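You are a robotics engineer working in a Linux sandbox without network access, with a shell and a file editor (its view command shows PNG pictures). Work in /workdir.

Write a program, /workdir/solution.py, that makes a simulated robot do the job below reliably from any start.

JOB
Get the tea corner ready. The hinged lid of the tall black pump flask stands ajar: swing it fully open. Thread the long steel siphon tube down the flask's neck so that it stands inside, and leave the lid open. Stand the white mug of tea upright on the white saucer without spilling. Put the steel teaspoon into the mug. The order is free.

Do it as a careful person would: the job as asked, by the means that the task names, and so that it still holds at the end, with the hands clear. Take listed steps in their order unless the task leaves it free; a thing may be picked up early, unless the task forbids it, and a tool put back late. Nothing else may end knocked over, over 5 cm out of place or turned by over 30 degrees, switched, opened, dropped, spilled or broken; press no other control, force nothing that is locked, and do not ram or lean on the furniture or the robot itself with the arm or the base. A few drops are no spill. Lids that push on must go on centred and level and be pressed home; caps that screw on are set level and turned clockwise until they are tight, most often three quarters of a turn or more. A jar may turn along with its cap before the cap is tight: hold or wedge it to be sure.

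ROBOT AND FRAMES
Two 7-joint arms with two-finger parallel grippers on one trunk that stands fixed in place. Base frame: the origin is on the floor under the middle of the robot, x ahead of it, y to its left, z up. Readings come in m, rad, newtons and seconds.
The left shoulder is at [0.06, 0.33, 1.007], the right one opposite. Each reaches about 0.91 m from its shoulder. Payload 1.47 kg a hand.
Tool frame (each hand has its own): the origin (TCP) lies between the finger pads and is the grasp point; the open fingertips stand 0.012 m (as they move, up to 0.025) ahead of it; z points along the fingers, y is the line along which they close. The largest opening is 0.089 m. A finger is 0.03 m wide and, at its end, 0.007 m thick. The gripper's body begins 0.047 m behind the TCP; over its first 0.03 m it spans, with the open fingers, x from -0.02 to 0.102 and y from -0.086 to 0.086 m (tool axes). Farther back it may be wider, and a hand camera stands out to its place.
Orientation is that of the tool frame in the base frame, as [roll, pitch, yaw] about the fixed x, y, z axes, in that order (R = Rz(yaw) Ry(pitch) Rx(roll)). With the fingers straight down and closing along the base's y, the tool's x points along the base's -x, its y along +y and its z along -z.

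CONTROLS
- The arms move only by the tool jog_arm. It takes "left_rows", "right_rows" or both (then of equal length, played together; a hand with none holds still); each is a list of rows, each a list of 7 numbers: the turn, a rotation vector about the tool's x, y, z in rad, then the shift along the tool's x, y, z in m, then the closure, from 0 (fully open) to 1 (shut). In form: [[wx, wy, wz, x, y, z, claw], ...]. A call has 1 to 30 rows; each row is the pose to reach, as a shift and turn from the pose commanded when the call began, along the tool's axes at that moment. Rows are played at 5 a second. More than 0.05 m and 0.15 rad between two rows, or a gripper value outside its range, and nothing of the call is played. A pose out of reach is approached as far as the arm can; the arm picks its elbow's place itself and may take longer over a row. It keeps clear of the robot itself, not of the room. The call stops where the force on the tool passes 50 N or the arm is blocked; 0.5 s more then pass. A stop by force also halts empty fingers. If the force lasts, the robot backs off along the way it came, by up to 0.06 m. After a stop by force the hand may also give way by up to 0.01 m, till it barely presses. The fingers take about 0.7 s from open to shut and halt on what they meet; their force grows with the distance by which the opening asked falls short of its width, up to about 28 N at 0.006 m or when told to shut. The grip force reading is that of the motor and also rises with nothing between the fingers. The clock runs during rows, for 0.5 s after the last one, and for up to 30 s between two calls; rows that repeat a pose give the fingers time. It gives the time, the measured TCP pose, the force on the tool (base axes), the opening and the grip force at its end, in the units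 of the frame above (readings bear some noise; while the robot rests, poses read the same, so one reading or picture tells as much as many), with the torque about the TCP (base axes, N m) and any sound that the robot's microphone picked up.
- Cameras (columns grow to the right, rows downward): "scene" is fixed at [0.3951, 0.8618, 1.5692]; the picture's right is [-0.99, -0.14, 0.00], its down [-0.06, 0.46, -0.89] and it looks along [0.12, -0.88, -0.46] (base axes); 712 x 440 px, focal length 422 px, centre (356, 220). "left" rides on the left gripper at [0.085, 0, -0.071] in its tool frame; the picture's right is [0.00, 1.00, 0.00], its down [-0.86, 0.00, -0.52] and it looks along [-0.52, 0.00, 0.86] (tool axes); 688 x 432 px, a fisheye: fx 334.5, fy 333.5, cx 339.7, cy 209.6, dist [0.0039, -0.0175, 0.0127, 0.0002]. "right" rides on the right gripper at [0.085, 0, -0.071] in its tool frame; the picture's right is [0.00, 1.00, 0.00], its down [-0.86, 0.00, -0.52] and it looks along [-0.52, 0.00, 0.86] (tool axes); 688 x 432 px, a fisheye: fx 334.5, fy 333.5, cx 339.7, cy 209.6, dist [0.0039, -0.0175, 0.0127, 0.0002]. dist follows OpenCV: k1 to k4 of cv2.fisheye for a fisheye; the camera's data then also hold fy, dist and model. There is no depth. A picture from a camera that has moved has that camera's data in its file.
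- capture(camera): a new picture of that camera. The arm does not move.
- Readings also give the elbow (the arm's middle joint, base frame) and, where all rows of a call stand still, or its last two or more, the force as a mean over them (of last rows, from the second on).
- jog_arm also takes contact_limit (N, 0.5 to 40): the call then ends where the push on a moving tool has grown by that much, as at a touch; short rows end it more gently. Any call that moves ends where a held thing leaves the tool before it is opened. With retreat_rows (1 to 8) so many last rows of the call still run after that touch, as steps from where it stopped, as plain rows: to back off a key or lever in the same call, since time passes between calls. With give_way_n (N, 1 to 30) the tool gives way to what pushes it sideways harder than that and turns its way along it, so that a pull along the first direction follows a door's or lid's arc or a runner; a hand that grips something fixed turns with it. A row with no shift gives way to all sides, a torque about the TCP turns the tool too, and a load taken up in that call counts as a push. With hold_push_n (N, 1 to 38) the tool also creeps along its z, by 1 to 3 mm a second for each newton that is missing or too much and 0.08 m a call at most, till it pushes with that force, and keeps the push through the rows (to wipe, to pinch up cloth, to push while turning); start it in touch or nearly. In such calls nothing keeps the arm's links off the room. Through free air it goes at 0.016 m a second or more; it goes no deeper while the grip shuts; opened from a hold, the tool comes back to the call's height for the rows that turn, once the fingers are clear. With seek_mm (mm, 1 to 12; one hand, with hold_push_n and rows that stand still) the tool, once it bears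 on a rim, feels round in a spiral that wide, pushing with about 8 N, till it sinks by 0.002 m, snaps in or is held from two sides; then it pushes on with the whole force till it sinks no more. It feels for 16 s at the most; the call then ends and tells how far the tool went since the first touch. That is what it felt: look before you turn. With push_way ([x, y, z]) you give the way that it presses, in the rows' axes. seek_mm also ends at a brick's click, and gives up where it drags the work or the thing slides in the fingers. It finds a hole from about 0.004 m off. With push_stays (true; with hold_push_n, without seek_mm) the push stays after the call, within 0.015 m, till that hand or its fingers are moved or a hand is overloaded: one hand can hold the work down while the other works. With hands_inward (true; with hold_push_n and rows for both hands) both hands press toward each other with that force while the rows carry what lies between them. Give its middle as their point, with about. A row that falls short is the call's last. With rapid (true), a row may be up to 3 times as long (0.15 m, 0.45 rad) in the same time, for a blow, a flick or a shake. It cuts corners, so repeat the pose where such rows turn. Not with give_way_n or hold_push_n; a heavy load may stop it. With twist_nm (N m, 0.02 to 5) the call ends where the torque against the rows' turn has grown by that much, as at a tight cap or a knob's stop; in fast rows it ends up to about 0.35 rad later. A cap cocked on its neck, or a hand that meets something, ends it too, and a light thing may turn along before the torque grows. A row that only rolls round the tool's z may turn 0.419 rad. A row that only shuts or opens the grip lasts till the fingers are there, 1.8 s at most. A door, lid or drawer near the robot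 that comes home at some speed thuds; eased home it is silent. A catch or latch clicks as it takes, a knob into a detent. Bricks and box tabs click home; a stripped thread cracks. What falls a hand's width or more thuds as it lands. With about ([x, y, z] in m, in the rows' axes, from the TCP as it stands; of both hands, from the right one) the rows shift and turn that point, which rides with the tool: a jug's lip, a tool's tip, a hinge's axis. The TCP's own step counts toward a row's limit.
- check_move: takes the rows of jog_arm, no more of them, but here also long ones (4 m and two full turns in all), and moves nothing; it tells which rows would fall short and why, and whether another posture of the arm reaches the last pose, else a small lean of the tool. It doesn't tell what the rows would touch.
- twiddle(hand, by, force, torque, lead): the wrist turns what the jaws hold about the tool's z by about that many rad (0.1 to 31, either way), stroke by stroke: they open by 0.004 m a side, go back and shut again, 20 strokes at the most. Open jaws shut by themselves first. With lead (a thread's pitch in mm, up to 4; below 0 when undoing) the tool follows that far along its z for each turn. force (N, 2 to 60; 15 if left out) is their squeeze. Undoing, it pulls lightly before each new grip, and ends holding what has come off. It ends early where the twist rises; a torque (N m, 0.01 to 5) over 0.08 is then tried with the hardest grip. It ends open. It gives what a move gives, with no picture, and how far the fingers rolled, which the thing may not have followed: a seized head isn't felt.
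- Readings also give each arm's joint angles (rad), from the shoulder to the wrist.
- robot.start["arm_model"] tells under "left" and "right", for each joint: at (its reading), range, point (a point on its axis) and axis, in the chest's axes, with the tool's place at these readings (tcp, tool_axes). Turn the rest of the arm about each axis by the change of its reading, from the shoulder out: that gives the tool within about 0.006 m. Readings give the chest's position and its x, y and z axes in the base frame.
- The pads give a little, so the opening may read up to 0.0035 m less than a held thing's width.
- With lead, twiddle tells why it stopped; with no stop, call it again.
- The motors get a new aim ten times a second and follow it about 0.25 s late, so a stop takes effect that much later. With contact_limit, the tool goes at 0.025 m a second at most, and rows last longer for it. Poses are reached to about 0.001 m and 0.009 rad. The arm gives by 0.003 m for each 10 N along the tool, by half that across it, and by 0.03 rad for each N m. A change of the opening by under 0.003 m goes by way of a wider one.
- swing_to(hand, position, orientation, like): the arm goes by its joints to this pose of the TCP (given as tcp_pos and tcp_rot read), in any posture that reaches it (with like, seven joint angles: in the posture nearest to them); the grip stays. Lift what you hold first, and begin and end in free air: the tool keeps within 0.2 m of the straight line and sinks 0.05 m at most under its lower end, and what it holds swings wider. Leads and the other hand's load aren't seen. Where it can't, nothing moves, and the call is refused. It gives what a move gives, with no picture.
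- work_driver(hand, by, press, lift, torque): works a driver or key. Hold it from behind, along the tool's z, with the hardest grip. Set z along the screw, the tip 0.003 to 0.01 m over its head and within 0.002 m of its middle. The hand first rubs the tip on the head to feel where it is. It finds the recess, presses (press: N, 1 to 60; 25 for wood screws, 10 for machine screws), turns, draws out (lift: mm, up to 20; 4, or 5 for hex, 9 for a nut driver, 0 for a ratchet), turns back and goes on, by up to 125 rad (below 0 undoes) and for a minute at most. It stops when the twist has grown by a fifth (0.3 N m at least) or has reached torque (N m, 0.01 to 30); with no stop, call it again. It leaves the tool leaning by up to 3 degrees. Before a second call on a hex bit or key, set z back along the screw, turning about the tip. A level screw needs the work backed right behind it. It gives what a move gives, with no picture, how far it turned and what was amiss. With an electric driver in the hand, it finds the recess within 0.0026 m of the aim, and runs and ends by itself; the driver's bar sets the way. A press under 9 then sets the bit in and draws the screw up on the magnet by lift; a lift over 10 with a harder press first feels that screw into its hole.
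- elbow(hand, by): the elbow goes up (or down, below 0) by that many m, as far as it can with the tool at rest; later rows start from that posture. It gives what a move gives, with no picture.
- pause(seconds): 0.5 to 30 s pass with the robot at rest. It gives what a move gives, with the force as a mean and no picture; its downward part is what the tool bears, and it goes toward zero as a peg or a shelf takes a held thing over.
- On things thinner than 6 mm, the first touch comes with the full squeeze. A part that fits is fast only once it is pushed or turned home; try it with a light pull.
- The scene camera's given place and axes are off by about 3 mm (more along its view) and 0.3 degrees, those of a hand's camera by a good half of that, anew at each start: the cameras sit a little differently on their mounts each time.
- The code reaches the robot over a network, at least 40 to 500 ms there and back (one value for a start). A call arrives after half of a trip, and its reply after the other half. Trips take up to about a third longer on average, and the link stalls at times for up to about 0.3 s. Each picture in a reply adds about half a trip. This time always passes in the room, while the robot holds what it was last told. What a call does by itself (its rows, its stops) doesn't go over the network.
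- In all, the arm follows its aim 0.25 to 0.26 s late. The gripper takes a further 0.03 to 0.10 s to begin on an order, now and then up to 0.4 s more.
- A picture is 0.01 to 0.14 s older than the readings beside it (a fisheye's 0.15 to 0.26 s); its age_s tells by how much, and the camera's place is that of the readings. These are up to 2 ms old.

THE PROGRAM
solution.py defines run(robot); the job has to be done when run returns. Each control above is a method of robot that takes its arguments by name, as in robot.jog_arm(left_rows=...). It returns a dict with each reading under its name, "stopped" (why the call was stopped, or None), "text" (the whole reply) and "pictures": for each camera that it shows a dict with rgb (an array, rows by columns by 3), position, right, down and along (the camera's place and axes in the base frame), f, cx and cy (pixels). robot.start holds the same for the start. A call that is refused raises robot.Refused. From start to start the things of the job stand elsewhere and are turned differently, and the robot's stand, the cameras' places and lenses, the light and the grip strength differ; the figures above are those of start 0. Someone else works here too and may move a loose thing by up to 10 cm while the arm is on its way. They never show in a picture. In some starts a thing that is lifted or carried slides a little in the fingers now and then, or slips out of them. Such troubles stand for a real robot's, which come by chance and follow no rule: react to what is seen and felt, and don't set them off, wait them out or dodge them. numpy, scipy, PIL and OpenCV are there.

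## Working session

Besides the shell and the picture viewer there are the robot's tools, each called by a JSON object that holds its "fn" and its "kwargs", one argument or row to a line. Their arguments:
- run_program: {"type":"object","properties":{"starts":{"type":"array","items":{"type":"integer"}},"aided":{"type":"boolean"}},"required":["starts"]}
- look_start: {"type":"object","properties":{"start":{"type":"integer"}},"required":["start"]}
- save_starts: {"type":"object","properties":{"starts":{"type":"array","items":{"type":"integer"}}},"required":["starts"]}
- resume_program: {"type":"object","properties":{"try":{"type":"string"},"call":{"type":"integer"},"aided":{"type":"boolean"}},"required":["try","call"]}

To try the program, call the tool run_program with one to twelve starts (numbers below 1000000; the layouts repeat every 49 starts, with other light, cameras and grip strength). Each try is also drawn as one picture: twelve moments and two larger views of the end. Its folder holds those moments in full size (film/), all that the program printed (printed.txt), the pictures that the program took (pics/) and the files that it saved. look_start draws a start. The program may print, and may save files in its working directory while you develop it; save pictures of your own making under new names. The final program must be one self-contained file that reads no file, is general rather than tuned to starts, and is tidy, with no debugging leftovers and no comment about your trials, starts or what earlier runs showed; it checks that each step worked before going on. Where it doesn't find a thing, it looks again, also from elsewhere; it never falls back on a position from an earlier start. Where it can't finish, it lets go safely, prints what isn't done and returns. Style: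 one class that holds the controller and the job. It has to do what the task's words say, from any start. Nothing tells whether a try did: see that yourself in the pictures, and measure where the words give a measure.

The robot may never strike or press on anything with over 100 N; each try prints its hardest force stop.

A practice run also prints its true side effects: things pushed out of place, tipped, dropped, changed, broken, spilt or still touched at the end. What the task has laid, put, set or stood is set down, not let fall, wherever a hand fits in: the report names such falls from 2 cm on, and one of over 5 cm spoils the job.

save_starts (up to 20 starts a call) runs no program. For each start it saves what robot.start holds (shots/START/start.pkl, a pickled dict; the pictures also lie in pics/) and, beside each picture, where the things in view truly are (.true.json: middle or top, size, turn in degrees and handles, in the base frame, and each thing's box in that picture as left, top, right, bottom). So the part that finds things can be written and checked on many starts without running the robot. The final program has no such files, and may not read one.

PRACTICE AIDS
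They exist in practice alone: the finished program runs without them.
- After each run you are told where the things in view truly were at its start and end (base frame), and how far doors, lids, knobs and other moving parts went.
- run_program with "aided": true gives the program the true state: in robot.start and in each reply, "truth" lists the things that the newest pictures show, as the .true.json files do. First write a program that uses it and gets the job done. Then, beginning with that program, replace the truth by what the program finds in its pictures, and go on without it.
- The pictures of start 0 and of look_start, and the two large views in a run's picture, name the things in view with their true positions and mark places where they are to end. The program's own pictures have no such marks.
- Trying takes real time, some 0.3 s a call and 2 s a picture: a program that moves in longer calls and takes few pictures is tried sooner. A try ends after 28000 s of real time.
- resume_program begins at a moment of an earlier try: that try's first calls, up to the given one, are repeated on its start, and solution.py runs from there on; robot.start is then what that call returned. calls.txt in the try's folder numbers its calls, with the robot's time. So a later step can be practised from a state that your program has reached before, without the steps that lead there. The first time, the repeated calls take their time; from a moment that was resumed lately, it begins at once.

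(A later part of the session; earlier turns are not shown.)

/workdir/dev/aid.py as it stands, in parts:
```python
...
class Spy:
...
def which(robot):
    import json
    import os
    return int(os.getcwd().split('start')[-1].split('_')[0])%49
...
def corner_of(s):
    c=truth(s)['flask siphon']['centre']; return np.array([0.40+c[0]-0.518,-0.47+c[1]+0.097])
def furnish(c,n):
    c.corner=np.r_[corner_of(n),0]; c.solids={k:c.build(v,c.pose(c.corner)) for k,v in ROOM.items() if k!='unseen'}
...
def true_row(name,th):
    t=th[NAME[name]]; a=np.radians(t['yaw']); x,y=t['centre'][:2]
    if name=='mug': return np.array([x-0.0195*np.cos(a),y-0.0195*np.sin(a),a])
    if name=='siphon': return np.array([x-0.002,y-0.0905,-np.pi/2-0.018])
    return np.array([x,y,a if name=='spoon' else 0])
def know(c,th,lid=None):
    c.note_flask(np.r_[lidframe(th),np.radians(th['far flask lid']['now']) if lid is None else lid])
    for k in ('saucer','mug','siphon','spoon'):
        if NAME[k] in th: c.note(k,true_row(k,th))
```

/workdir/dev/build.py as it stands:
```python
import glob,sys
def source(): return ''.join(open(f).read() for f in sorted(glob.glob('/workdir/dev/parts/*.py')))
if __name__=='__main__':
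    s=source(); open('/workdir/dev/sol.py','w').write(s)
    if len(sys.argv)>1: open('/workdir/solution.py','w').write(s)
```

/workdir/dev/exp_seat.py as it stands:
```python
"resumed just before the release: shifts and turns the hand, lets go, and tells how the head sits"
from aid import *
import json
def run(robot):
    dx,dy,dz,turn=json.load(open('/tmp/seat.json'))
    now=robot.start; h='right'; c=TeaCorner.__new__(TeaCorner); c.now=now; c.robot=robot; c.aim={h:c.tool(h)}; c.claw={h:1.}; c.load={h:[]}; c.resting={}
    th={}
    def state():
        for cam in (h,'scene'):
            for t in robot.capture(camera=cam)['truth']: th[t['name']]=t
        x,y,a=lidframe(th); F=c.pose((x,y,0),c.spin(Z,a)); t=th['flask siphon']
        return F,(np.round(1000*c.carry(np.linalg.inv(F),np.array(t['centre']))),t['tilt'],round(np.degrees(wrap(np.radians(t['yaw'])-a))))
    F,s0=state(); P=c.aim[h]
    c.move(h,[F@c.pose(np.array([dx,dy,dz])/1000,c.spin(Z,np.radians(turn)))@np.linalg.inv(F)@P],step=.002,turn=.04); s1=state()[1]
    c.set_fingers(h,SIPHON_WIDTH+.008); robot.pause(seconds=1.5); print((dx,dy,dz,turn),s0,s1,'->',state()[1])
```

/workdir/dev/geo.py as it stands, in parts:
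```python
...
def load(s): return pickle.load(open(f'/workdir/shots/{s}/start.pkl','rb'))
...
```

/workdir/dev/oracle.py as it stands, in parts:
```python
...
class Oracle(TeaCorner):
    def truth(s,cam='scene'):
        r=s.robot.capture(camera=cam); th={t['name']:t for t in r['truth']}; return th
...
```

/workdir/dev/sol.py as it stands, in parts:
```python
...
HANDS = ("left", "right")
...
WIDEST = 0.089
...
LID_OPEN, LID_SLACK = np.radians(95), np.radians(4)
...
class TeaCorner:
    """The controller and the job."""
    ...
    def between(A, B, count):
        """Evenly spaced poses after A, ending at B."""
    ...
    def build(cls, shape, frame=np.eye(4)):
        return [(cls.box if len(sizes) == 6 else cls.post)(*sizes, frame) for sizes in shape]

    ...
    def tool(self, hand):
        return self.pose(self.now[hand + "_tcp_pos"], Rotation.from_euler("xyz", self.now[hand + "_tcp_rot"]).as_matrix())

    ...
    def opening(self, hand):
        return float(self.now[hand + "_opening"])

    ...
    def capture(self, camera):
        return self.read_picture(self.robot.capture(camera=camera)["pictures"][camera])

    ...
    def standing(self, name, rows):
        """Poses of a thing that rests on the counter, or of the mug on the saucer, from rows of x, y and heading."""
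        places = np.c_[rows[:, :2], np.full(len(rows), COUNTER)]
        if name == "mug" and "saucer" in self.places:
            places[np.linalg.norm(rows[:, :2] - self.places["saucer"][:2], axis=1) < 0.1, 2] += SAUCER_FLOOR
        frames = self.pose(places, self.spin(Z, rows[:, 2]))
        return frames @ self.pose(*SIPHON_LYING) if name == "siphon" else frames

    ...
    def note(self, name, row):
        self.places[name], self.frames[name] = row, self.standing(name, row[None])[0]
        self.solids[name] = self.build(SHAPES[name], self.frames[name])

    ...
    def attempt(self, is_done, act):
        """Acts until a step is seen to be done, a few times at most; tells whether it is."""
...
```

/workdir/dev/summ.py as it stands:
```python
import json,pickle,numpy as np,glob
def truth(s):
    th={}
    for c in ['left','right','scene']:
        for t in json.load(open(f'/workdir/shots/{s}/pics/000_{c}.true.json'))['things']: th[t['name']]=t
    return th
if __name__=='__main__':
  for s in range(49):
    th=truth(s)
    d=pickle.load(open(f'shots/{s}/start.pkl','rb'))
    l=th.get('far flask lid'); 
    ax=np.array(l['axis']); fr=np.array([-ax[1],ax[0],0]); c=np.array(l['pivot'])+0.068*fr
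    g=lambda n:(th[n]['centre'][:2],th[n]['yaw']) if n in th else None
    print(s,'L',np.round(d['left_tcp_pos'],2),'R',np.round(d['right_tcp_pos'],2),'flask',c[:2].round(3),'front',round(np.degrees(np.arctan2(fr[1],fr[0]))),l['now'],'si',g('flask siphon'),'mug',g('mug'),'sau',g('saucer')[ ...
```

```bash
cd /workdir && paste -d'|' /tmp/before.txt /tmp/after.txt | sed 's/lean//g; s/plug//g' | tr -s ' '; cat solution.py | head -5; diff <(cat dev/old/parts_ctx9/*.py) <(cat dev/parts/*.py) | head -150
```

```text
0 r16 11 3.0|0 r16 13 0.0
1 r30 5 2.7|1 r30 10 5.3
2 r45 17 13.0|2 r45 17 13.0
3 r60 12 12.1|3 r45 6 4.5
4 r45 12 9.6|4 r45 9 7.4
5 r45 17 13.3|5 r45 14 10.9
6 r45 13 10.3|6 r45 8 6.5
7 r45 6 5.0|7 r45 6 4.5
8 r16 10 2.7|8 r16 12 0.0
9 r16 6 1.7|9 r16 4 0.0
10 r45 8 6.1|10 r45 13 10.5
11 r16 14 4.0|11 r16 8 0.0
12 r16 11 3.0|12 r16 13 0.0
13 r16 3 0.8|13 r16 12 0.0
14 r45 17 13.3|14 r60 18 18.4
15 r16 14 3.8|15 r16 5 0.0
16 r16 5 1.5|16 r16 9 0.0
17 r16 9 2.6|17 r16 2 0.0
18 r30 14 7.0|18 r30 5 2.6
19 r45 7 5.7|19 r45 8 6.3
20 r16 3 0.7|20 r16 2 0.0
21 r110 26 48.5|21 r110 26 48.5
22 r16 9 2.6|22 r16 8 0.0
23 r45 17 13.3|23 r45 17 13.3
24 r16 7 2.0|24 r16 8 0.0
25 r16 8 2.2|25 r16 5 0.0
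26 r16 4 1.1|26 r16 5 0.0
27 r45 12 9.4|27 r45 5 4.1
28 r60 20 20.2|28 r45 17 13.3
29 r30 16 8.1|29 r30 15 7.8
30 r45 17 13.1|30 r45 17 13.3
31 r45 3 2.5|31 r45 17 13.3
32 r30 16 8.1|32 r30 2 1.2
33 r16 8 2.2|33 r16 3 0.0
34 r45 14 11.3|34 r45 5 4.0
35 r16 10 2.8|35 r16 4 0.0
36 r45 5 4.1|36 r45 12 9.1
37 r60 16 16.9|37 r60 16 16.9
38 r16 3 0.8|38 r16 2 0.0
39 r30 16 8.1|39 r30 15 7.8
40 r16 2 0.5|40 r16 6 0.0
41 r16 5 1.4|41 r16 4 0.0
42 r16 2 0.4|42 r16 3 0.0
43 r16 3 0.8|43 r16 4 0.0
44 r60 20 20.2|44 r60 20 20.2
45 r16 3 0.9|45 r16 3 0.0
46 r16 9 2.5|46 r16 13 0.0
47 r16 7 1.8|47 r16 8 0.0
48 r60 20 20.2|48 r60 20 20.2
import sys
sys.path.insert(0, "/workdir/dev")
from exp_seat import run
949a950,954
>     def note_under(self, name, frame):
>         """Notes that a thing rests right under this pose."""
>         ahead = frame[:, 2 if name == "siphon" else 0]
>         self.note(name, np.array([frame[0, 3], frame[1, 3], np.arctan2(ahead[1], ahead[0])]))
> 
1070,1073c1075,1076
<         name, frame = self.held, self.aim[hand] @ np.linalg.inv(self.grip)
<         ahead = frame[:, 2 if name == "siphon" else 0]
<         self.note(name, np.array([frame[0, 3], frame[1, 3], np.arctan2(ahead[1], ahead[0])]))
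<         self.held, self.load[hand] = None, np.zeros((0, 4))
---
>         name, self.held, self.load[hand] = self.held, None, np.zeros((0, 4))
>         self.note_under(name, self.aim[hand] @ np.linalg.inv(self.grip))
1131,1134c1134,1145
<     def shift(self, name, worth):
<         """Takes a lying thing by its shaft and lays it where a hand can get a proper grip."""
<         balls, others = self.bare_balls(PINCH_OPENING), self.scenery(["counter", name, "spoon"])
<         (tools, grip_merit), (paths, merit) = self.pinches(name), self.low_paths(name, others, worth)
---
>     def presses(self, name):
>         """Tool poses with the shut fingertips down on the lying spoon's bowl, and their merits."""
>         along, heading, slant, roll = self.mesh((0.046, 0.052, 0.058), np.arange(12) * np.pi / 6, (0.05, 0.3, 0.55, 0.8),
>                                                 (-np.pi / 2, np.pi / 2))
>         axes = self.facing(heading, np.pi / 2 - slant, roll)
>         tips = along[:, None] * X + 0.011 * Z + 0.008 * np.sin(slant)[:, None] * (self.bearing(heading) + Z)
>         return self.frames[name] @ self.pose(tips - self.fingertip(0.0) * axes[..., 2], axes), -2 * slant
> 
>     def reach_lying(self, name, worth, grips, opening, lift):
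>         """Brings a hand to the best of these grips with which a thing can be shifted; gives the hand and its way."""
>         balls, others = self.bare_balls(opening), self.scenery(["counter", name, "spoon"])
>         (tools, grip_merit), (paths, merit) = grips(name), self.low_paths(name, others, worth)
1137c1148
<         lifts = np.outer(np.minimum(0.005 + 0.008 * np.arange(paths.shape[1]), 0.02), Z)
---
>         lifts = np.outer(np.minimum(0.005 + 0.008 * np.arange(paths.shape[1]), lift), Z)
1143,1144c1154,1159
<         hand, k = self.approach(ways[good], dict.fromkeys(HANDS, merit[good]), PINCH_OPENING, f"to shift the {name}")
<         way = ways[good[k]]
---
>         hand, k = self.approach(ways[good], dict.fromkeys(HANDS, merit[good]), opening, f"to shift the {name}")
>         return hand, ways[good[k]]
> 
>     def shift(self, name, worth):
>         """Takes a lying thing by its shaft and lays it where a hand can get a proper grip."""
>         hand, way = self.reach_lying(name, worth, self.pinches, PINCH_OPENING, 0.02)
1150a1166,1174
>     def drag(self, name, worth):
>         """Presses lightly on a lying thing that the fingers cannot get round, and draws it into the open."""
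>         hand, way = self.reach_lying(name, worth, self.presses, 0.0, 0.0)
>         if self.ease(hand, [way[1], self.shifted(way[2], -0.008 * Z)], 2, step=0.003) < 0.014:
>             poses = self.shifted(way[[3] * 8 + list(range(4, len(way) - 2))], (self.aim[hand] - way[2])[:3, 3])
>             self.jog(hand, poses, 0.012, 0.06, hold_push_n=3, push_way=(-self.aim[hand][2, :3]).tolist())
>             self.note_under(name, self.aim[hand] @ np.linalg.inv(way[2]) @ self.frames[name])
>         self.move(hand, self.shifted(self.backing(self.aim[hand], 0.0, 0.06), 0.008 * Z), step=0.015)
> 
1234c1258
<         """Poses of the siphon this far short of its seat, its tube through the neck's middle; a lean of 1 just fits."""
---
>         """Poses of the siphon this far short of its seat, over the neck's middle; a lean of 1 just fits."""
1236c1260
<         most = np.interp(rise, [0.016, 0.045, 0.08, 0.11], [0.25, 0.30, 0.40, 0.55]) + 5 * lift
---
>         most = np.interp(rise, [0.016, 0.045, 0.08, 0.11], [0.23, 0.30, 0.40, 0.55]) + 5 * lift
1238,1239c1262,1264
<         place = self.carry(self.frames["flask"], (NECK - 0.008) * Z)
<         place = place + axes[..., 2] * np.expand_dims(SIPHON_SEAT + 0.008 + rise, -1)
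---
>         centred = np.expand_dims(np.interp(rise, [0.016, 0.03], [0.008, -0.008]), -1)
>         place = self.carry(self.frames["flask"], NECK * Z) + centred * Z
>         place = place + axes[..., 2] * (SIPHON_SEAT + np.expand_dims(rise, -1) - centred)
1493c1518
<     def pick_spoon(self, may_shift):
---
>     def pick_spoon(self, shifts):
1504c1529
<             if not may_shift:
---
>             if not shifts:
1506,1507c1531,1533
<             self.shift("spoon", lambda frame: len(self.spoon_picks(frame)[0]) / 100)
<             return self.pick_spoon(False)
---
>             with suppress(NoWay):
>                 shifts[0]("spoon", lambda frame: len(self.spoon_picks(frame)[0]) / 100)
>             return self.pick_spoon(shifts[1:])
1515c1541
<         hand = self.pick_spoon(True)
---
>         hand = self.pick_spoon([self.shift, self.drag])
```

```bash
cd /workdir
cat > dev/exp_drag.py <<'E'
"resumed at the end of a try: drags the spoon against the saucer, then lets the real step get it"
from aid import *
from geo import load
import sol
class O(TeaCorner):
    goal=None
    def low_paths(s,name,others,worth):
        if s.goal is None: return TeaCorner.low_paths(s,name,others,worth)
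        return np.concatenate([s.frames[name][None],s.between(s.frames[name],s.standing(name,s.goal[None])[0],6)])[None],np.zeros(1)
    def presses(s,name):
        t,m=TeaCorner.presses(s,name); k=m>-0.7 if s.goal is not None else m<1; return t[k],m[k]
    def shift(s,*a): print('shift'); TeaCorner.shift(s,*a)
    def drag(s,*a): print('drag'); TeaCorner.drag(s,*a)
def run(robot):
    n=which(robot); fake=type('R',(),{'start':load(n)})(); c=O(fake); r=Spy(robot,False); c.robot=r; c.now=robot.start
    c.aim={h:c.tool(h) for h in HANDS}; c.claw={h:round(1-c.opening(h)/WIDEST,2) for h in HANDS}
    furnish(c,n); th=truth(n)
    def state():
        for t in robot.capture(camera='scene')['truth']: th[t['name']]=t
        for t in c.now.get('truth') or []: th[t['name']]=t
        print('   true',th['teaspoon']['centre'],th['teaspoon']['yaw'],th['teaspoon']['tilt'],th['saucer']['centre'])
    state(); know(c,th,LID_OPEN); del c.solids['siphon']
    for goal in ((.46,-.04,-0.8),(.43,-.02,0.02),(.416,.035,.02)):
        c.note('spoon',true_row('spoon',th)); c.goal=np.array(goal); c.solids.pop('saucer',None)
        try: c.drag('spoon',None)
        except Trouble as e: print(e)
        state()
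    c.goal=None; know(c,th,LID_OPEN); del c.solids['siphon']
    print(c.attempt(c.spoon_is_in,c.place_spoon)); state()
E
printf 'import sys\nsys.path.insert(0, "/workdir/dev")\nfrom exp_drag import run\n' > solution.py
```

```text
(no output)
```

{"fn": "resume_program", "kwargs": {
  "try": "033_start1050",
  "call": 248,
  "aided": true
}}

```text
start 1050: the program ran to its end; ended at 949 s after 81 calls; force stops 0; side effects: none; picture: runs/038_start1050/film.png
truly, at the start (base frame, m): far flask lid middle [0.679, -0.268, 1.243], turned to 34.3 degrees (shut 0.0, open 95.0); flask siphon middle [0.418, -0.147, 0.915], turned 148.0 degrees; mug middle [0.589, 0.181, 0.945], turned -25.0 degrees; saucer middle [0.414, 0.119, 0.911], turned 90.0 degrees; teaspoon middle [0.512, 0.005, 0.907], turned 1.0 degrees; far flask pump middle [0.652, -0.265, 1.251], slid to -0.0 (shut 0.0, open 0.022); pump flask middle [0.7, -0.27, 1.046], turned 84.0 degrees
truly, at the end (base frame, m): far flask lid middle [0.592, -0.257, 1.263], turned to 95.0 degrees (shut 0.0, open 95.0); flask top [0.686, -0.268, 0.949], turned 83.0 degrees; mug middle [0.433, 0.112, 0.952], turned -24.0 degrees; saucer middle [0.414, 0.119, 0.911], turned 90.0 degrees; teaspoon middle [0.43, 0.096, 0.98], turned 126.0 degrees; bottle cap middle [0.676, 0.014, 1.187], turned -140.0 degrees; water bottle middle [0.676, 0.014, 1.045], turned -140.0 degrees; soap bottle flip cap middle [0.755, 0.154, 1.106], turned to 152.0 degrees (shut 0.0, open 160.0); bottle cap middle [0.753, 0.088, 1.187], turned -132.0 degrees; water bottle middle [0.753, 0.088, 1.045], turned -132.0 degrees; dish soap bottle middle [0.778, 0.18, 1.003], turned 174.0 degrees; bottle cap middle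 [0.823, -0.017, 1.187], turned -65.0 degrees; tap lever middle [0.784, 0.367, 0.974], turned to -0.0 degrees (shut 0.0, open 45.0); water bottle middle [0.823, -0.017, 1.045], turned -65.0 degrees; tap spout middle [0.751, 0.496, 1.162], turned to 0.0 degrees (shut 0.0, open 115.0)
truly, parts that move: far flask lid turns from 0 (shut) to 95 (open) degrees: 34.3 at the start, 34.3 to 95 on the way, 95 at the end; far flask pump slides from 0 (shut) to 22 (open) mm: -0 at the start, -0 to -0 on the way, -0 at the end; tap spout turns from 0 (shut) to 115 (open) degrees: 0 at the start, 0 to 0 on the way, 0 at the end; soap bottle flip cap turns from 0 (shut) to 160 (open) degrees: 152 at the start, 152 to 152 on the way, 152 at the end; tap lever turns from 0 (shut) to 45 (open) degrees: -0 at the start, -0 to -0 on the way, -0 at the end
   true [0.5, 0.05, 0.907] -94.0 13 [0.414, 0.119, 0.911]
drag
   true [0.456, -0.042, 0.907] -46.0 0 [0.414, 0.119, 0.911]
drag
   true [0.431, -0.019, 0.907] 0.0 0 [0.414, 0.119, 0.911]
drag
   true [0.415, 0.035, 0.907] 1.0 5 [0.414, 0.119, 0.911]
shift
drag
Trouble: no safe way found to the spoon.
shift
drag
True
   true [0.43, 0.096, 0.98] 126.0 73 [0.414, 0.119, 0.911]
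```

```bash
cd /workdir && python3 dev/build.py x && head -3 solution.py && awk 'length>130' solution.py | wc -l
```

```text
"""Gets the tea corner ready: lid open, siphon in the flask, mug on the saucer, spoon in the mug."""
from contextlib import suppress
from itertools import product
0
```

```bash
cd /workdir && cp solution.py dev/old/sol_039.py
```

```text
(no output)
```

{"fn": "run_program", "kwargs": {
  "starts": [1056,1057,1058,1059,1060,1061,1062,1063,1064,1065,1066,1067]
}}

```text
start 1056: the program ran to its end; ended at 338 s after 135 calls; force stops 0; side effects: none; picture: runs/039_start1056/film.png
truly, at the start (base frame, m): far flask lid middle [0.704, -0.291, 1.243], turned to 34.3 degrees (shut 0.0, open 95.0); flask siphon middle [0.468, -0.097, 0.915], turned 148.0 degrees; flask top [0.709, -0.285, 0.949], turned 138.0 degrees; mug middle [0.64, 0.233, 0.945], turned 44.0 degrees; saucer middle [0.467, 0.222, 0.911], turned -171.0 degrees; teaspoon middle [0.559, 0.054, 0.907], turned -7.0 degrees; pump flask middle [0.718, -0.275, 1.046], turned 138.0 degrees
truly, at the end (base frame, m): far flask lid middle [0.645, -0.355, 1.263], turned to 95.0 degrees (shut 0.0, open 95.0); flask siphon middle [0.708, -0.286, 1.074], turned 119.0 degrees; mug middle [0.482, 0.237, 0.952], turned 44.0 degrees; saucer middle [0.467, 0.222, 0.911], turned -171.0 degrees; teaspoon middle [0.489, 0.23, 0.976], turned -161.0 degrees; far flask pump middle [0.631, -0.37, 1.243], slid to -0.0 (shut 0.0, open 0.022)
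truly, parts that move: far flask lid turns from 0 (shut) to 95 (open) degrees: 34.3 at the start, 34.3 to 95 on the way, 95 at the end; soap bottle flip cap turns from 0 (shut) to 160 (open) degrees: 152 at the start, 152 to 152 on the way, 152 at the end; far flask pump slides from 0 (shut) to 22 (open) mm: -0 at the start, -0 to -0 on the way, -0 at the end; tap spout turns from 0 (shut) to 115 (open) degrees: 0 at the start, 0 to 0 on the way, 0 at the end; tap lever turns from 0 (shut) to 45 (open) degrees: -0 at the start, -0 to -0 on the way, -0 at the end
The tea corner is ready.

start 1057: the program ran to its end; ended at 393 s after 153 calls; force stops 0; side effects: none; picture: runs/039_start1057/film.png
truly, at the start (base frame, m): far flask lid middle [0.556, -0.223, 1.243], turned to 34.3 degrees (shut 0.0, open 95.0); flask siphon middle [0.368, -0.097, 0.915], turned 148.0 degrees; mug middle [0.521, 0.237, 0.945], turned 84.0 degrees; saucer middle [0.376, 0.2, 0.911], turned -87.0 degrees; teaspoon middle [0.44, 0.07, 0.907], turned 0.0 degrees; pump flask middle [0.57, -0.239, 1.046], turned 41.0 degrees; far flask pump middle [0.538, -0.202, 1.251], slid to -0.0 (shut 0.0, open 0.022); bottle cap middle [0.626, 0.064, 1.187], turned -140.0 degrees; soap bottle flip cap middle [0.705, 0.204, 1.106], turned to 152.0 degrees (shut 0.0, open 160.0); bottle cap middle [0.703, 0.138, 1.187], turned -132.0 degrees; tap spout middle [0.701, 0.546, 1.162], turned to 0.0 degrees (shut 0.0, open 115.0); water bottle middle [0.626, 0.064, 1.045], turned -140.0 degrees
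truly, at the end (base frame, m): far flask lid middle [0.499, -0.157, 1.263], turned to 95.0 degrees (shut 0.0, open 95.0); flask siphon middle [0.567, -0.229, 1.074], turned -124.0 degrees; mug middle [0.377, 0.222, 0.952], turned 83.0 degrees; saucer middle [0.376, 0.2, 0.911], turned -87.0 degrees; teaspoon middle [0.371, 0.187, 0.974], turned 72.0 degrees
truly, parts that move: far flask lid turns from 0 (shut) to 95 (open) degrees: 34.3 at the start, 34.3 to 95 on the way, 95 at the end; far flask pump slides from 0 (shut) to 22 (open) mm: -0 at the start, -0 to -0 on the way, -0 at the end; soap bottle flip cap turns from 0 (shut) to 160 (open) degrees: 152 at the start, 152 to 152 on the way, 152 at the end; tap spout turns from 0 (shut) to 115 (open) degrees: 0 at the start, 0 to 0 on the way, 0 at the end; tap lever turns from 0 (shut) to 45 (open) degrees: -0 at the start, -0 to -0 on the way, -0 at the end; far window handle turns from 0 (shut) to 90 (open) degrees: 0 at the start, 0 to 0 on the way, 0 at the end
Trouble: the spoon has been moved.
The tea corner is ready.

start 1058: the program ran to its end; ended at 333 s after 147 calls; force stops 0; side effects: none; picture: runs/039_start1058/film.png
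truly, at the start (base frame, m): far flask lid middle [0.64, -0.263, 1.243], turned to 34.3 degrees (shut 0.0, open 95.0); flask siphon middle [0.468, -0.097, 0.915], turned 148.0 degrees; mug middle [0.65, 0.209, 0.945], turned 90.0 degrees; saucer middle [0.475, 0.216, 0.911], turned -2.0 degrees; teaspoon middle [0.552, 0.086, 0.907], turned -178.0 degrees; pump flask middle [0.653, -0.246, 1.046], turned 144.0 degrees
truly, at the end (base frame, m): far flask lid middle [0.589, -0.333, 1.263], turned to 95.0 degrees (shut 0.0, open 95.0); flask siphon middle [0.643, -0.252, 1.074], turned 117.0 degrees; mug middle [0.475, 0.236, 0.952], turned 90.0 degrees; saucer middle [0.475, 0.216, 0.911], turned -2.0 degrees; teaspoon middle [0.491, 0.225, 0.975], turned -152.0 degrees; pump flask middle [0.653, -0.246, 1.046], turned 143.0 degrees
truly, parts that move: far flask lid turns from 0 (shut) to 95 (open) degrees: 34.3 at the start, 34.3 to 95 on the way, 95 at the end; soap bottle flip cap turns from 0 (shut) to 160 (open) degrees: 152 at the start, 152 to 152 on the way, 152 at the end; far flask pump slides from 0 (shut) to 22 (open) mm: -0 at the start, -0 to -0 on the way, -0 at the end; far window handle turns from 0 (shut) to 90 (open) degrees: 0 at the start, 0 to 0 on the way, 0 at the end; tap lever turns from 0 (shut) to 45 (open) degrees: -0 at the start, -0 to -0 on the way, -0 at the end; tap spout turns from 0 (shut) to 115 (open) degrees: 0 at the start, 0 to 0 on the way, 0 at the end
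Trouble: the spoon has been moved.
The tea corner is ready.

start 1059: the program ran to its end; ended at 340 s after 135 calls; force stops 0; side effects: none; picture: runs/039_start1059/film.png
truly, at the start (base frame, m): far flask lid middle [0.72, -0.232, 1.243], turned to 34.3 degrees (shut 0.0, open 95.0); flask siphon middle [0.518, -0.147, 0.915], turned 148.0 degrees; mug middle [0.719, 0.166, 0.945], turned -109.0 degrees; saucer middle [0.541, 0.154, 0.911], turned -169.0 degrees; teaspoon middle [0.415, 0.107, 0.907], turned -90.0 degrees; far flask pump middle [0.699, -0.214, 1.251], slid to -0.0 (shut 0.0, open 0.022)
truly, at the end (base frame, m): far flask lid middle [0.654, -0.175, 1.263], turned to 95.0 degrees (shut 0.0, open 95.0); flask siphon middle [0.72, -0.24, 1.074], turned -118.0 degrees; mug middle [0.536, 0.137, 0.952], turned -109.0 degrees; saucer middle [0.541, 0.154, 0.911], turned -169.0 degrees; teaspoon middle [0.565, 0.153, 0.976], turned 174.0 degrees
truly, parts that move: far flask lid turns from 0 (shut) to 95 (open) degrees: 34.3 at the start, 34.3 to 95 on the way, 95 at the end; far flask pump slides from 0 (shut) to 22 (open) mm: -0 at the start, -0 to -0 on the way, -0 at the end; soap bottle flip cap turns from 0 (shut) to 160 (open) degrees: 152 at the start, 152 to 152 on the way, 152 at the end; tap lever turns from 0 (shut) to 45 (open) degrees: -0 at the start, -0 to -0 on the way, -0 at the end; far window handle turns from 0 (shut) to 90 (open) degrees: 0 at the start, 0 to 0 on the way, 0 at the end; tap spout turns from 0 (shut) to 115 (open) degrees: 0 at the start, 0 to 0 on the way, 0 at the end
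The tea corner is ready.

start 1060: the program ran to its end; ended at 381 s after 142 calls; force stops 0; side effects: none; picture: runs/039_start1060/film.png
truly, at the start (base frame, m): far flask lid middle [0.721, -0.193, 1.243], turned to 34.3 degrees (shut 0.0, open 95.0); flask siphon middle [0.518, -0.097, 0.915], turned 148.0 degrees; mug middle [0.702, 0.226, 0.945], turned 92.0 degrees; saucer middle [0.514, 0.22, 0.911], turned 83.0 degrees; teaspoon middle [0.45, 0.001, 0.907], turned -106.0 degrees; far flask pump middle [0.709, -0.169, 1.251], slid to -0.0 (shut 0.0, open 0.022)
truly, at the end (base frame, m): far flask lid middle [0.682, -0.115, 1.263], turned to 95.0 degrees (shut 0.0, open 95.0); flask siphon middle [0.72, -0.196, 1.074], turned -142.0 degrees; mug middle [0.512, 0.237, 0.952], turned 92.0 degrees; saucer middle [0.514, 0.22, 0.911], turned 83.0 degrees; teaspoon middle [0.534, 0.211, 0.976], turned 159.0 degrees
truly, parts that move: far flask lid turns from 0 (shut) to 95 (open) degrees: 34.3 at the start, 34.3 to 95 on the way, 95 at the end; far flask pump slides from 0 (shut) to 22 (open) mm: -0 at the start, -0 to -0 on the way, -0 at the end; soap bottle flip cap turns from 0 (shut) to 160 (open) degrees: 152 at the start, 152 to 152 on the way, 152 at the end; tap lever turns from 0 (shut) to 45 (open) degrees: -0 at the start, -0 to -0 on the way, -0 at the end; tap spout turns from 0 (shut) to 115 (open) degrees: 0 at the start, 0 to 0 on the way, 0 at the end; far window handle turns from 0 (shut) to 90 (open) degrees: 0 at the start, 0 to 0 on the way, 0 at the end
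The tea corner is ready.

start 1061: the program ran to its end; ended at 1690 s after 562 calls; force stops 0; side effects: siphon on the floor; picture: runs/039_start1061/film.png
truly, at the start (base frame, m): far flask lid middle [0.708, -0.241, 1.243], turned to 34.3 degrees (shut 0.0, open 95.0); flask siphon middle [0.418, -0.097, 0.915], turned 148.0 degrees; mug middle [0.6, 0.209, 0.945], turned 90.0 degrees; saucer middle [0.432, 0.206, 0.911], turned 95.0 degrees; teaspoon middle [0.388, 0.051, 0.907], turned 177.0 degrees; pump flask middle [0.71, -0.262, 1.046], turned 4.0 degrees; far flask pump middle [0.706, -0.214, 1.251], slid to -0.0 (shut 0.0, open 0.022); bottle cap middle [0.676, 0.064, 1.187], turned -140.0 degrees
truly, at the end (base frame, m): far flask lid middle [0.702, -0.155, 1.263], turned to 95.0 degrees (shut 0.0, open 95.0); flask siphon middle [0.249, -0.42, 0.015], turned 79.0 degrees; mug middle [0.428, 0.225, 0.952], turned 90.0 degrees; saucer middle [0.432, 0.206, 0.911], turned 95.0 degrees; teaspoon middle [0.426, 0.23, 0.977], turned -98.0 degrees
truly, parts that move: far flask lid turns from 0 (shut) to 95 (open) degrees: 34.3 at the start, 34.3 to 95 on the way, 95 at the end; far flask pump slides from 0 (shut) to 22 (open) mm: -0 at the start, -0 to -0 on the way, -0 at the end; soap bottle flip cap turns from 0 (shut) to 160 (open) degrees: 152 at the start, 152 to 152 on the way, 152 at the end; tap spout turns from 0 (shut) to 115 (open) degrees: 0 at the start, 0 to 0 on the way, 0 at the end; tap lever turns from 0 (shut) to 45 (open) degrees: -0 at the start, -0 to -0 on the way, -0 at the end; far window handle turns from 0 (shut) to 90 (open) degrees: 0 at the start, 0 to 0 on the way, 0 at the end
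Trouble: the siphon slipped out of the fingers.
Trouble: the siphon is nowhere to be seen.
Trouble: the siphon is no longer where it was.
Trouble: the siphon is no longer where it was.
Trouble: the siphon is nowhere to be seen.
Trouble: the fingers missed the siphon.
Trouble: the siphon is nowhere to be seen.
Trouble: the siphon is no longer where it was.
Trouble: the siphon is no longer where it was.
Trouble: the siphon is no longer where it was.
Trouble: the siphon is nowhere to be seen.
Trouble: the spoon has been moved.
Not done: the siphon is not seen in the flask.

start 1062: the program ran to its end; ended at 421 s after 157 calls; force stops 0; side effects: none; picture: runs/039_start1062/film.png
truly, at the start (base frame, m): far flask lid middle [0.689, -0.099, 1.243], turned to 34.3 degrees (shut 0.0, open 95.0); flask siphon middle [0.468, -0.097, 0.915], turned 148.0 degrees; mug middle [0.65, 0.209, 0.945], turned 90.0 degrees; saucer middle [0.454, 0.2, 0.911], turned 170.0 degrees; teaspoon middle [0.416, -0.089, 0.907], turned 93.0 degrees; pump flask middle [0.668, -0.101, 1.046], turned -85.0 degrees
truly, at the end (base frame, m): far flask lid middle [0.775, -0.092, 1.263], turned to 95.0 degrees (shut 0.0, open 95.0); flask siphon middle [0.676, -0.098, 1.074], turned -177.0 degrees; mug middle [0.454, 0.223, 0.952], turned 90.0 degrees; saucer middle [0.454, 0.2, 0.911], turned 170.0 degrees; teaspoon middle [0.449, 0.186, 0.975], turned 110.0 degrees
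truly, parts that move: far flask lid turns from 0 (shut) to 95 (open) degrees: 34.3 at the start, 34.3 to 95 on the way, 95 at the end; soap bottle flip cap turns from 0 (shut) to 160 (open) degrees: 152 at the start, 152 to 152 on the way, 152 at the end; far flask pump slides from 0 (shut) to 22 (open) mm: -0 at the start, -0 to -0 on the way, -0 at the end; tap spout turns from 0 (shut) to 115 (open) degrees: 0 at the start, 0 to 0 on the way, 0 at the end; far window handle turns from 0 (shut) to 90 (open) degrees: 0 at the start, 0 to 0 on the way, 0 at the end; tap lever turns from 0 (shut) to 45 (open) degrees: -0 at the start, -0 to -0 on the way, -0 at the end
Trouble: the spoon slipped out of the fingers.
The tea corner is ready.

start 1063: the program ran to its end; ended at 314 s after 134 calls; force stops 0; side effects: none; picture: runs/039_start1063/film.png
truly, at the start (base frame, m): far flask lid middle [0.653, -0.26, 1.243], turned to 34.3 degrees (shut 0.0, open 95.0); flask siphon middle [0.368, -0.097, 0.915], turned 148.0 degrees; mug middle [0.52, 0.212, 0.945], turned -89.0 degrees; saucer middle [0.331, 0.21, 0.911], turned -143.0 degrees; teaspoon middle [0.452, 0.047, 0.907], turned -179.0 degrees; pump flask middle [0.669, -0.247, 1.046], turned 128.0 degrees; bottle cap middle [0.626, 0.064, 1.187], turned -140.0 degrees; soap bottle flip cap middle [0.705, 0.204, 1.106], turned to 152.0 degrees (shut 0.0, open 160.0); bottle cap middle [0.703, 0.138, 1.187], turned -132.0 degrees; tap spout middle [0.701, 0.546, 1.162], turned to 0.0 degrees (shut 0.0, open 115.0); water bottle middle [0.626, 0.064, 1.045], turned -140.0 degrees
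truly, at the end (base frame, m): far flask lid middle [0.585, -0.313, 1.263], turned to 95.0 degrees (shut 0.0, open 95.0); flask siphon middle [0.665, -0.255, 1.074], turned 114.0 degrees; mug middle [0.332, 0.191, 0.952], turned -89.0 degrees; saucer middle [0.331, 0.21, 0.911], turned -143.0 degrees; teaspoon middle [0.341, 0.228, 0.975], turned -128.0 degrees
truly, parts that move: far flask lid turns from 0 (shut) to 95 (open) degrees: 34.3 at the start, 34.3 to 95 on the way, 95 at the end; soap bottle flip cap turns from 0 (shut) to 160 (open) degrees: 152 at the start, 152 to 152 on the way, 152 at the end; tap spout turns from 0 (shut) to 115 (open) degrees: 0 at the start, 0 to 0 on the way, 0 at the end; tap lever turns from 0 (shut) to 45 (open) degrees: -0 at the start, -0 to -0 on the way, -0 at the end; far window handle turns from 0 (shut) to 90 (open) degrees: 0 at the start, 0 to 0 on the way, 0 at the end; far flask pump slides from 0 (shut) to 22 (open) mm: -0 at the start, -0 to -0 on the way, -0 at the end
The tea corner is ready.

start 1064: the program ran to its end; ended at 407 s after 153 calls; force stops 0; side effects: none; picture: runs/039_start1064/film.png
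truly, at the start (base frame, m): far flask lid middle [0.747, -0.327, 1.243], turned to 34.3 degrees (shut 0.0, open 95.0); flask siphon middle [0.468, -0.147, 0.915], turned 148.0 degrees; flask top [0.741, -0.332, 0.949], turned -53.0 degrees; mug middle [0.651, 0.167, 0.945], turned -159.0 degrees; saucer middle [0.424, 0.162, 0.911], turned -62.0 degrees; teaspoon middle [0.587, -0.007, 0.907], turned 77.0 degrees; pump flask middle [0.73, -0.34, 1.046], turned -53.0 degrees
truly, at the end (base frame, m): far flask lid middle [0.817, -0.275, 1.263], turned to 95.0 degrees (shut 0.0, open 95.0); flask siphon middle [0.743, -0.338, 1.074], turned -159.0 degrees; mug middle [0.4, 0.155, 0.952], turned -159.0 degrees; saucer middle [0.424, 0.162, 0.911], turned -62.0 degrees; teaspoon middle [0.424, 0.138, 0.978], turned 112.0 degrees
truly, parts that move: far flask lid turns from 0 (shut) to 95 (open) degrees: 34.3 at the start, 34.3 to 95 on the way, 95 at the end; soap bottle flip cap turns from 0 (shut) to 160 (open) degrees: 152 at the start, 152 to 152 on the way, 152 at the end; tap spout turns from 0 (shut) to 115 (open) degrees: 0 at the start, 0 to 0 on the way, 0 at the end; far flask pump slides from 0 (shut) to 22 (open) mm: -0 at the start, -0 to -0 on the way, -0 at the end; far window handle turns from 0 (shut) to 90 (open) degrees: 0 at the start, 0 to 0 on the way, 0 at the end; tap lever turns from 0 (shut) to 45 (open) degrees: -0 at the start, -0 to -0 on the way, -0 at the end
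Trouble: the spoon is no longer where it was.
The tea corner is ready.

start 1065: the program ran to its end; ended at 325 s after 138 calls; force stops 0; side effects: none; picture: runs/039_start1065/film.png
truly, at the start (base frame, m): far flask lid middle [0.728, -0.267, 1.243], turned to 34.3 degrees (shut 0.0, open 95.0); flask siphon middle [0.418, -0.147, 0.915], turned 148.0 degrees; mug middle [0.607, 0.156, 0.945], turned 161.0 degrees; saucer middle [0.399, 0.16, 0.911], turned 93.0 degrees; teaspoon middle [0.528, -0.146, 0.907], turned -84.0 degrees; pump flask middle [0.743, -0.252, 1.046], turned 135.0 degrees
truly, at the end (base frame, m): far flask lid middle [0.667, -0.328, 1.263], turned to 95.0 degrees (shut 0.0, open 95.0); flask siphon middle [0.74, -0.262, 1.074], turned 132.0 degrees; mug middle [0.381, 0.167, 0.952], turned 161.0 degrees; saucer middle [0.399, 0.16, 0.911], turned 93.0 degrees; teaspoon middle [0.418, 0.172, 0.976], turned -145.0 degrees
truly, parts that move: far flask lid turns from 0 (shut) to 95 (open) degrees: 34.3 at the start, 34.3 to 95 on the way, 95 at the end; soap bottle flip cap turns from 0 (shut) to 160 (open) degrees: 152 at the start, 152 to 152 on the way, 152 at the end; tap spout turns from 0 (shut) to 115 (open) degrees: 0 at the start, 0 to 0 on the way, 0 at the end; tap lever turns from 0 (shut) to 45 (open) degrees: -0 at the start, -0 to -0 on the way, -0 at the end; far window handle turns from 0 (shut) to 90 (open) degrees: 0 at the start, 0 to 0 on the way, 0 at the end; far flask pump slides from 0 (shut) to 22 (open) mm: -0 at the start, -0 to -0 on the way, -0 at the end
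The tea corner is ready.

start 1066: the program ran to its end; ended at 412 s after 163 calls; force stops 0; side effects: none; picture: runs/039_start1066/film.png
truly, at the start (base frame, m): far flask lid middle [0.659, -0.182, 1.243], turned to 34.3 degrees (shut 0.0, open 95.0); flask siphon middle [0.368, -0.097, 0.915], turned 148.0 degrees; mug middle [0.55, 0.209, 0.945], turned 90.0 degrees; saucer middle [0.338, 0.202, 0.911], turned -28.0 degrees; teaspoon middle [0.263, 0.002, 0.907], turned 97.0 degrees; far flask pump middle [0.632, -0.185, 1.251], slid to -0.0 (shut 0.0, open 0.022); pump flask middle [0.68, -0.179, 1.046], turned 97.0 degrees; bottle cap middle [0.626, 0.064, 1.187], turned -140.0 degrees; soap bottle flip cap middle [0.705, 0.204, 1.106], turned to 152.0 degrees (shut 0.0, open 160.0); bottle cap middle [0.703, 0.138, 1.187], turned -132.0 degrees; tap spout middle [0.701, 0.546, 1.162], turned to 0.0 degrees (shut 0.0, open 115.0); water bottle middle [0.626, 0.064, 1.045], turned -140.0 degrees
truly, at the end (base frame, m): far flask lid middle [0.573, -0.192, 1.263], turned to 95.0 degrees (shut 0.0, open 95.0); flask siphon middle [0.673, -0.183, 1.074], turned -13.0 degrees; mug middle [0.333, 0.219, 0.952], turned 90.0 degrees; saucer middle [0.338, 0.202, 0.911], turned -28.0 degrees; teaspoon middle [0.317, 0.175, 0.983], turned 51.0 degrees; far flask pump middle [0.552, -0.194, 1.243], slid to -0.0 (shut 0.0, open 0.022)
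truly, parts that move: far flask lid turns from 0 (shut) to 95 (open) degrees: 34.3 at the start, 33.8 to 95 on the way, 95 at the end; far flask pump slides from 0 (shut) to 22 (open) mm: -0 at the start, -0 to -0 on the way, -0 at the end; soap bottle flip cap turns from 0 (shut) to 160 (open) degrees: 152 at the start, 152 to 152 on the way, 152 at the end; tap spout turns from 0 (shut) to 115 (open) degrees: 0 at the start, 0 to 0 on the way, 0 at the end; tap lever turns from 0 (shut) to 45 (open) degrees: -0 at the start, -0 to -0 on the way, -0 at the end; far window handle turns from 0 (shut) to 90 (open) degrees: 0 at the start, 0 to 0 on the way, 0 at the end
Trouble: the spoon slipped out of the fingers.
The tea corner is ready.

start 1067: the program ran to its end; ended at 902 s after 302 calls; force stops 0; side effects: siphon on the floor; picture: runs/039_start1067/film.png
truly, at the start (base frame, m): far flask lid middle [0.675, -0.239, 1.243], turned to 34.3 degrees (shut 0.0, open 95.0); flask siphon middle [0.518, -0.147, 0.915], turned 148.0 degrees; mug middle [0.667, 0.172, 0.945], turned 69.0 degrees; saucer middle [0.466, 0.144, 0.911], turned -174.0 degrees; teaspoon middle [0.66, -0.002, 0.907], turned -104.0 degrees; pump flask middle [0.673, -0.218, 1.046], turned -174.0 degrees
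truly, at the end (base frame, m): far flask lid middle [0.684, -0.325, 1.263], turned to 95.0 degrees (shut 0.0, open 95.0); flask siphon middle [0.294, -0.262, 0.015], turned 72.0 degrees; mug middle [0.471, 0.16, 0.952], turned 69.0 degrees; saucer middle [0.466, 0.144, 0.911], turned -175.0 degrees; teaspoon middle [0.48, 0.147, 0.973], turned -142.0 degrees
truly, parts that move: far flask lid turns from 0 (shut) to 95 (open) degrees: 34.3 at the start, 34.3 to 95 on the way, 95 at the end; soap bottle flip cap turns from 0 (shut) to 160 (open) degrees: 152 at the start, 152 to 152 on the way, 152 at the end; far flask pump slides from 0 (shut) to 22 (open) mm: -0 at the start, -0 to -0 on the way, -0 at the end; far window handle turns from 0 (shut) to 90 (open) degrees: 0 at the start, 0 to 0 on the way, 0 at the end; tap lever turns from 0 (shut) to 45 (open) degrees: -0 at the start, -0 to -0 on the way, -0 at the end; tap spout turns from 0 (shut) to 115 (open) degrees: 0 at the start, 0 to 0 on the way, 0 at the end
Trouble: the siphon slipped out of the fingers.
Trouble: the fingers missed the siphon.
Trouble: the fingers missed the siphon.
Trouble: the siphon is nowhere to be seen.
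Trouble: the siphon is nowhere to be seen.
Trouble: the siphon is nowhere to be seen.
Trouble: the siphon is nowhere to be seen.
Not done: the siphon is not seen in the flask.
```

```bash
cd /workdir; for r in 1061 1067; do echo == $r; sed -n 28,62p runs/039_start$r/calls.txt | tr '\n' ';'; echo; ls runs/039_start$r runs/039_start$r/film; done; ls runs/039_start1067/pics | head -70 | grep png | tr '\n' ' '; cat runs/039_start1067/pics/$(ls runs/039_start1067/pics | grep json | sed -n 20p)
```

```text
== 1061
28 85.7 s capture;29 87.5 s capture;30 90.5 s jog_arm;31 90.6 s capture;32 100.1 s jog_arm;33 103.2 s jog_arm;34 103.3 s capture;35 107.4 s jog_arm;36 107.4 s capture;37 110.5 s jog_arm;38 112.2 s jog_arm;39 115.3 s jog_arm;40 116.4 s jog_arm;41 116.5 s capture;42 120.1 s jog_arm;43 121.7 s jog_arm;44 121.7 s capture;45 122.7 s capture;46 127.1 s jog_arm;47 130.8 s jog_arm;48 130.9 s capture;49 132.4 s capture;50 136.2 s jog_arm;51 136.2 s capture;52 148.4 s jog_arm;53 148.4 s capture;54 158.8 s jog_arm;55 158.9 s capture;56 165.4 s jog_arm;57 165.5 s capture;58 172.5 s jog_arm;59 172.6 s capture;60 183.0 s jog_arm;61 183.0 s capture;62 190.3 s jog_arm;
runs/039_start1061:
calls.txt
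film
film.png
pics
printed.txt
solution.py

runs/039_start1061/film:
00_0s.png
01_107s.png
02_287s.png
03_711s.png
04_858s.png
05_1013s.png
06_1200s.png
07_1281s.png
08_1410s.png
09_1571s.png
10_1639s.png
11_1690s.png
== 1067
28 89.4 s capture;29 91.5 s capture;30 96.0 s jog_arm;31 96.3 s capture;32 106.1 s jog_arm;33 110.5 s jog_arm;34 110.8 s capture;35 115.2 s jog_arm;36 115.4 s capture;37 118.8 s jog_arm;38 120.3 s jog_arm;39 122.7 s jog_arm;40 122.9 s capture;41 133.1 s jog_arm;42 134.4 s jog_arm;43 134.6 s capture;44 137.3 s jog_arm;45 139.1 s jog_arm;46 139.3 s capture;47 140.5 s capture;48 145.3 s jog_arm;49 149.3 s jog_arm;50 149.5 s capture;51 151.4 s capture;52 156.4 s jog_arm;53 156.6 s capture;54 164.1 s jog_arm;55 164.4 s capture;56 174.8 s jog_arm;57 175.1 s capture;58 183.3 s jog_arm;59 183.6 s capture;60 193.0 s jog_arm;61 193.2 s capture;62 200.4 s jog_arm;
runs/039_start1067:
calls.txt
film
film.png
pics
printed.txt
solution.py

runs/039_start1067/film:
00_0s.png
01_67s.png
02_115s.png
03_164s.png
04_280s.png
05_401s.png
06_550s.png
07_607s.png
08_704s.png
09_780s.png
10_850s.png
11_902s.png
000_left.png 000_right.png 000_scene.png 003_left.png 007_left.png 008_scene.png 010_left.png 017_scene.png 024_scene.png 028_right.png 029_scene.png 031_right.png 032_scene.png 036_right.png 037_scene.png 039_right.png 043_right.png 046_right.png 051_scene.png 055_scene.png 058_right.png 059_scene.png 063_right.png 064_scene.png 066_right.png 069_right.png 072_right.png 074_right.png 077_right.png 079_right.png 083_right.png 086_right.png 088_right.png 093_right.png 096_right.png {"position": [0.3901, 0.9361, 1.3965], "right": [-0.9973, -0.0736, 0.0], "down": [-0.0173, 0.2344, -0.972], "along": [0.0715, -0.9693, -0.235], "f": 468.8, "cx": 356.0, "cy": 220.0, "age_s":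 0.023}
```

View /workdir/runs/039_start1067/film.png

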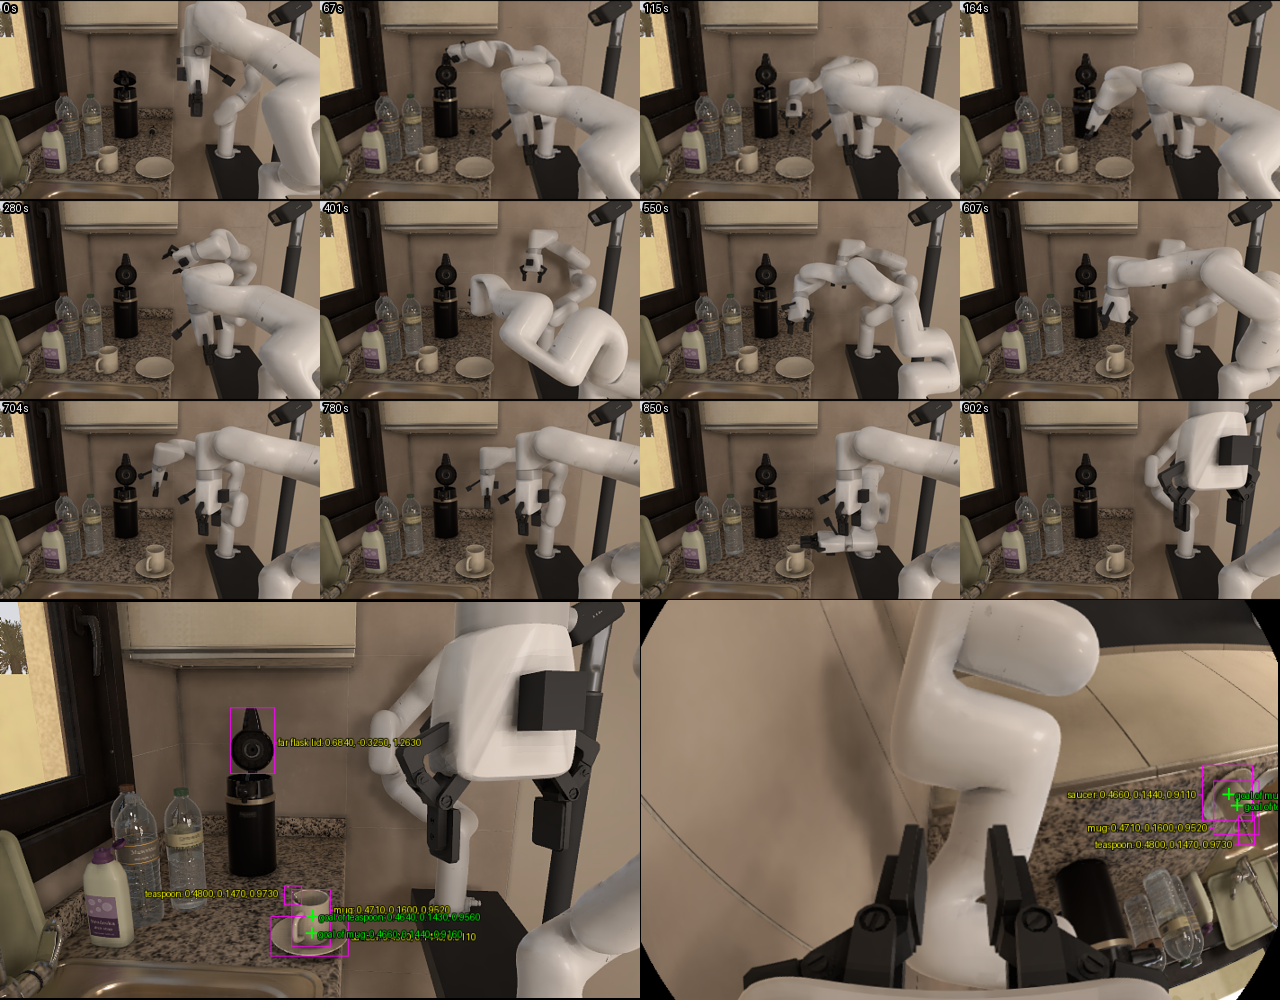

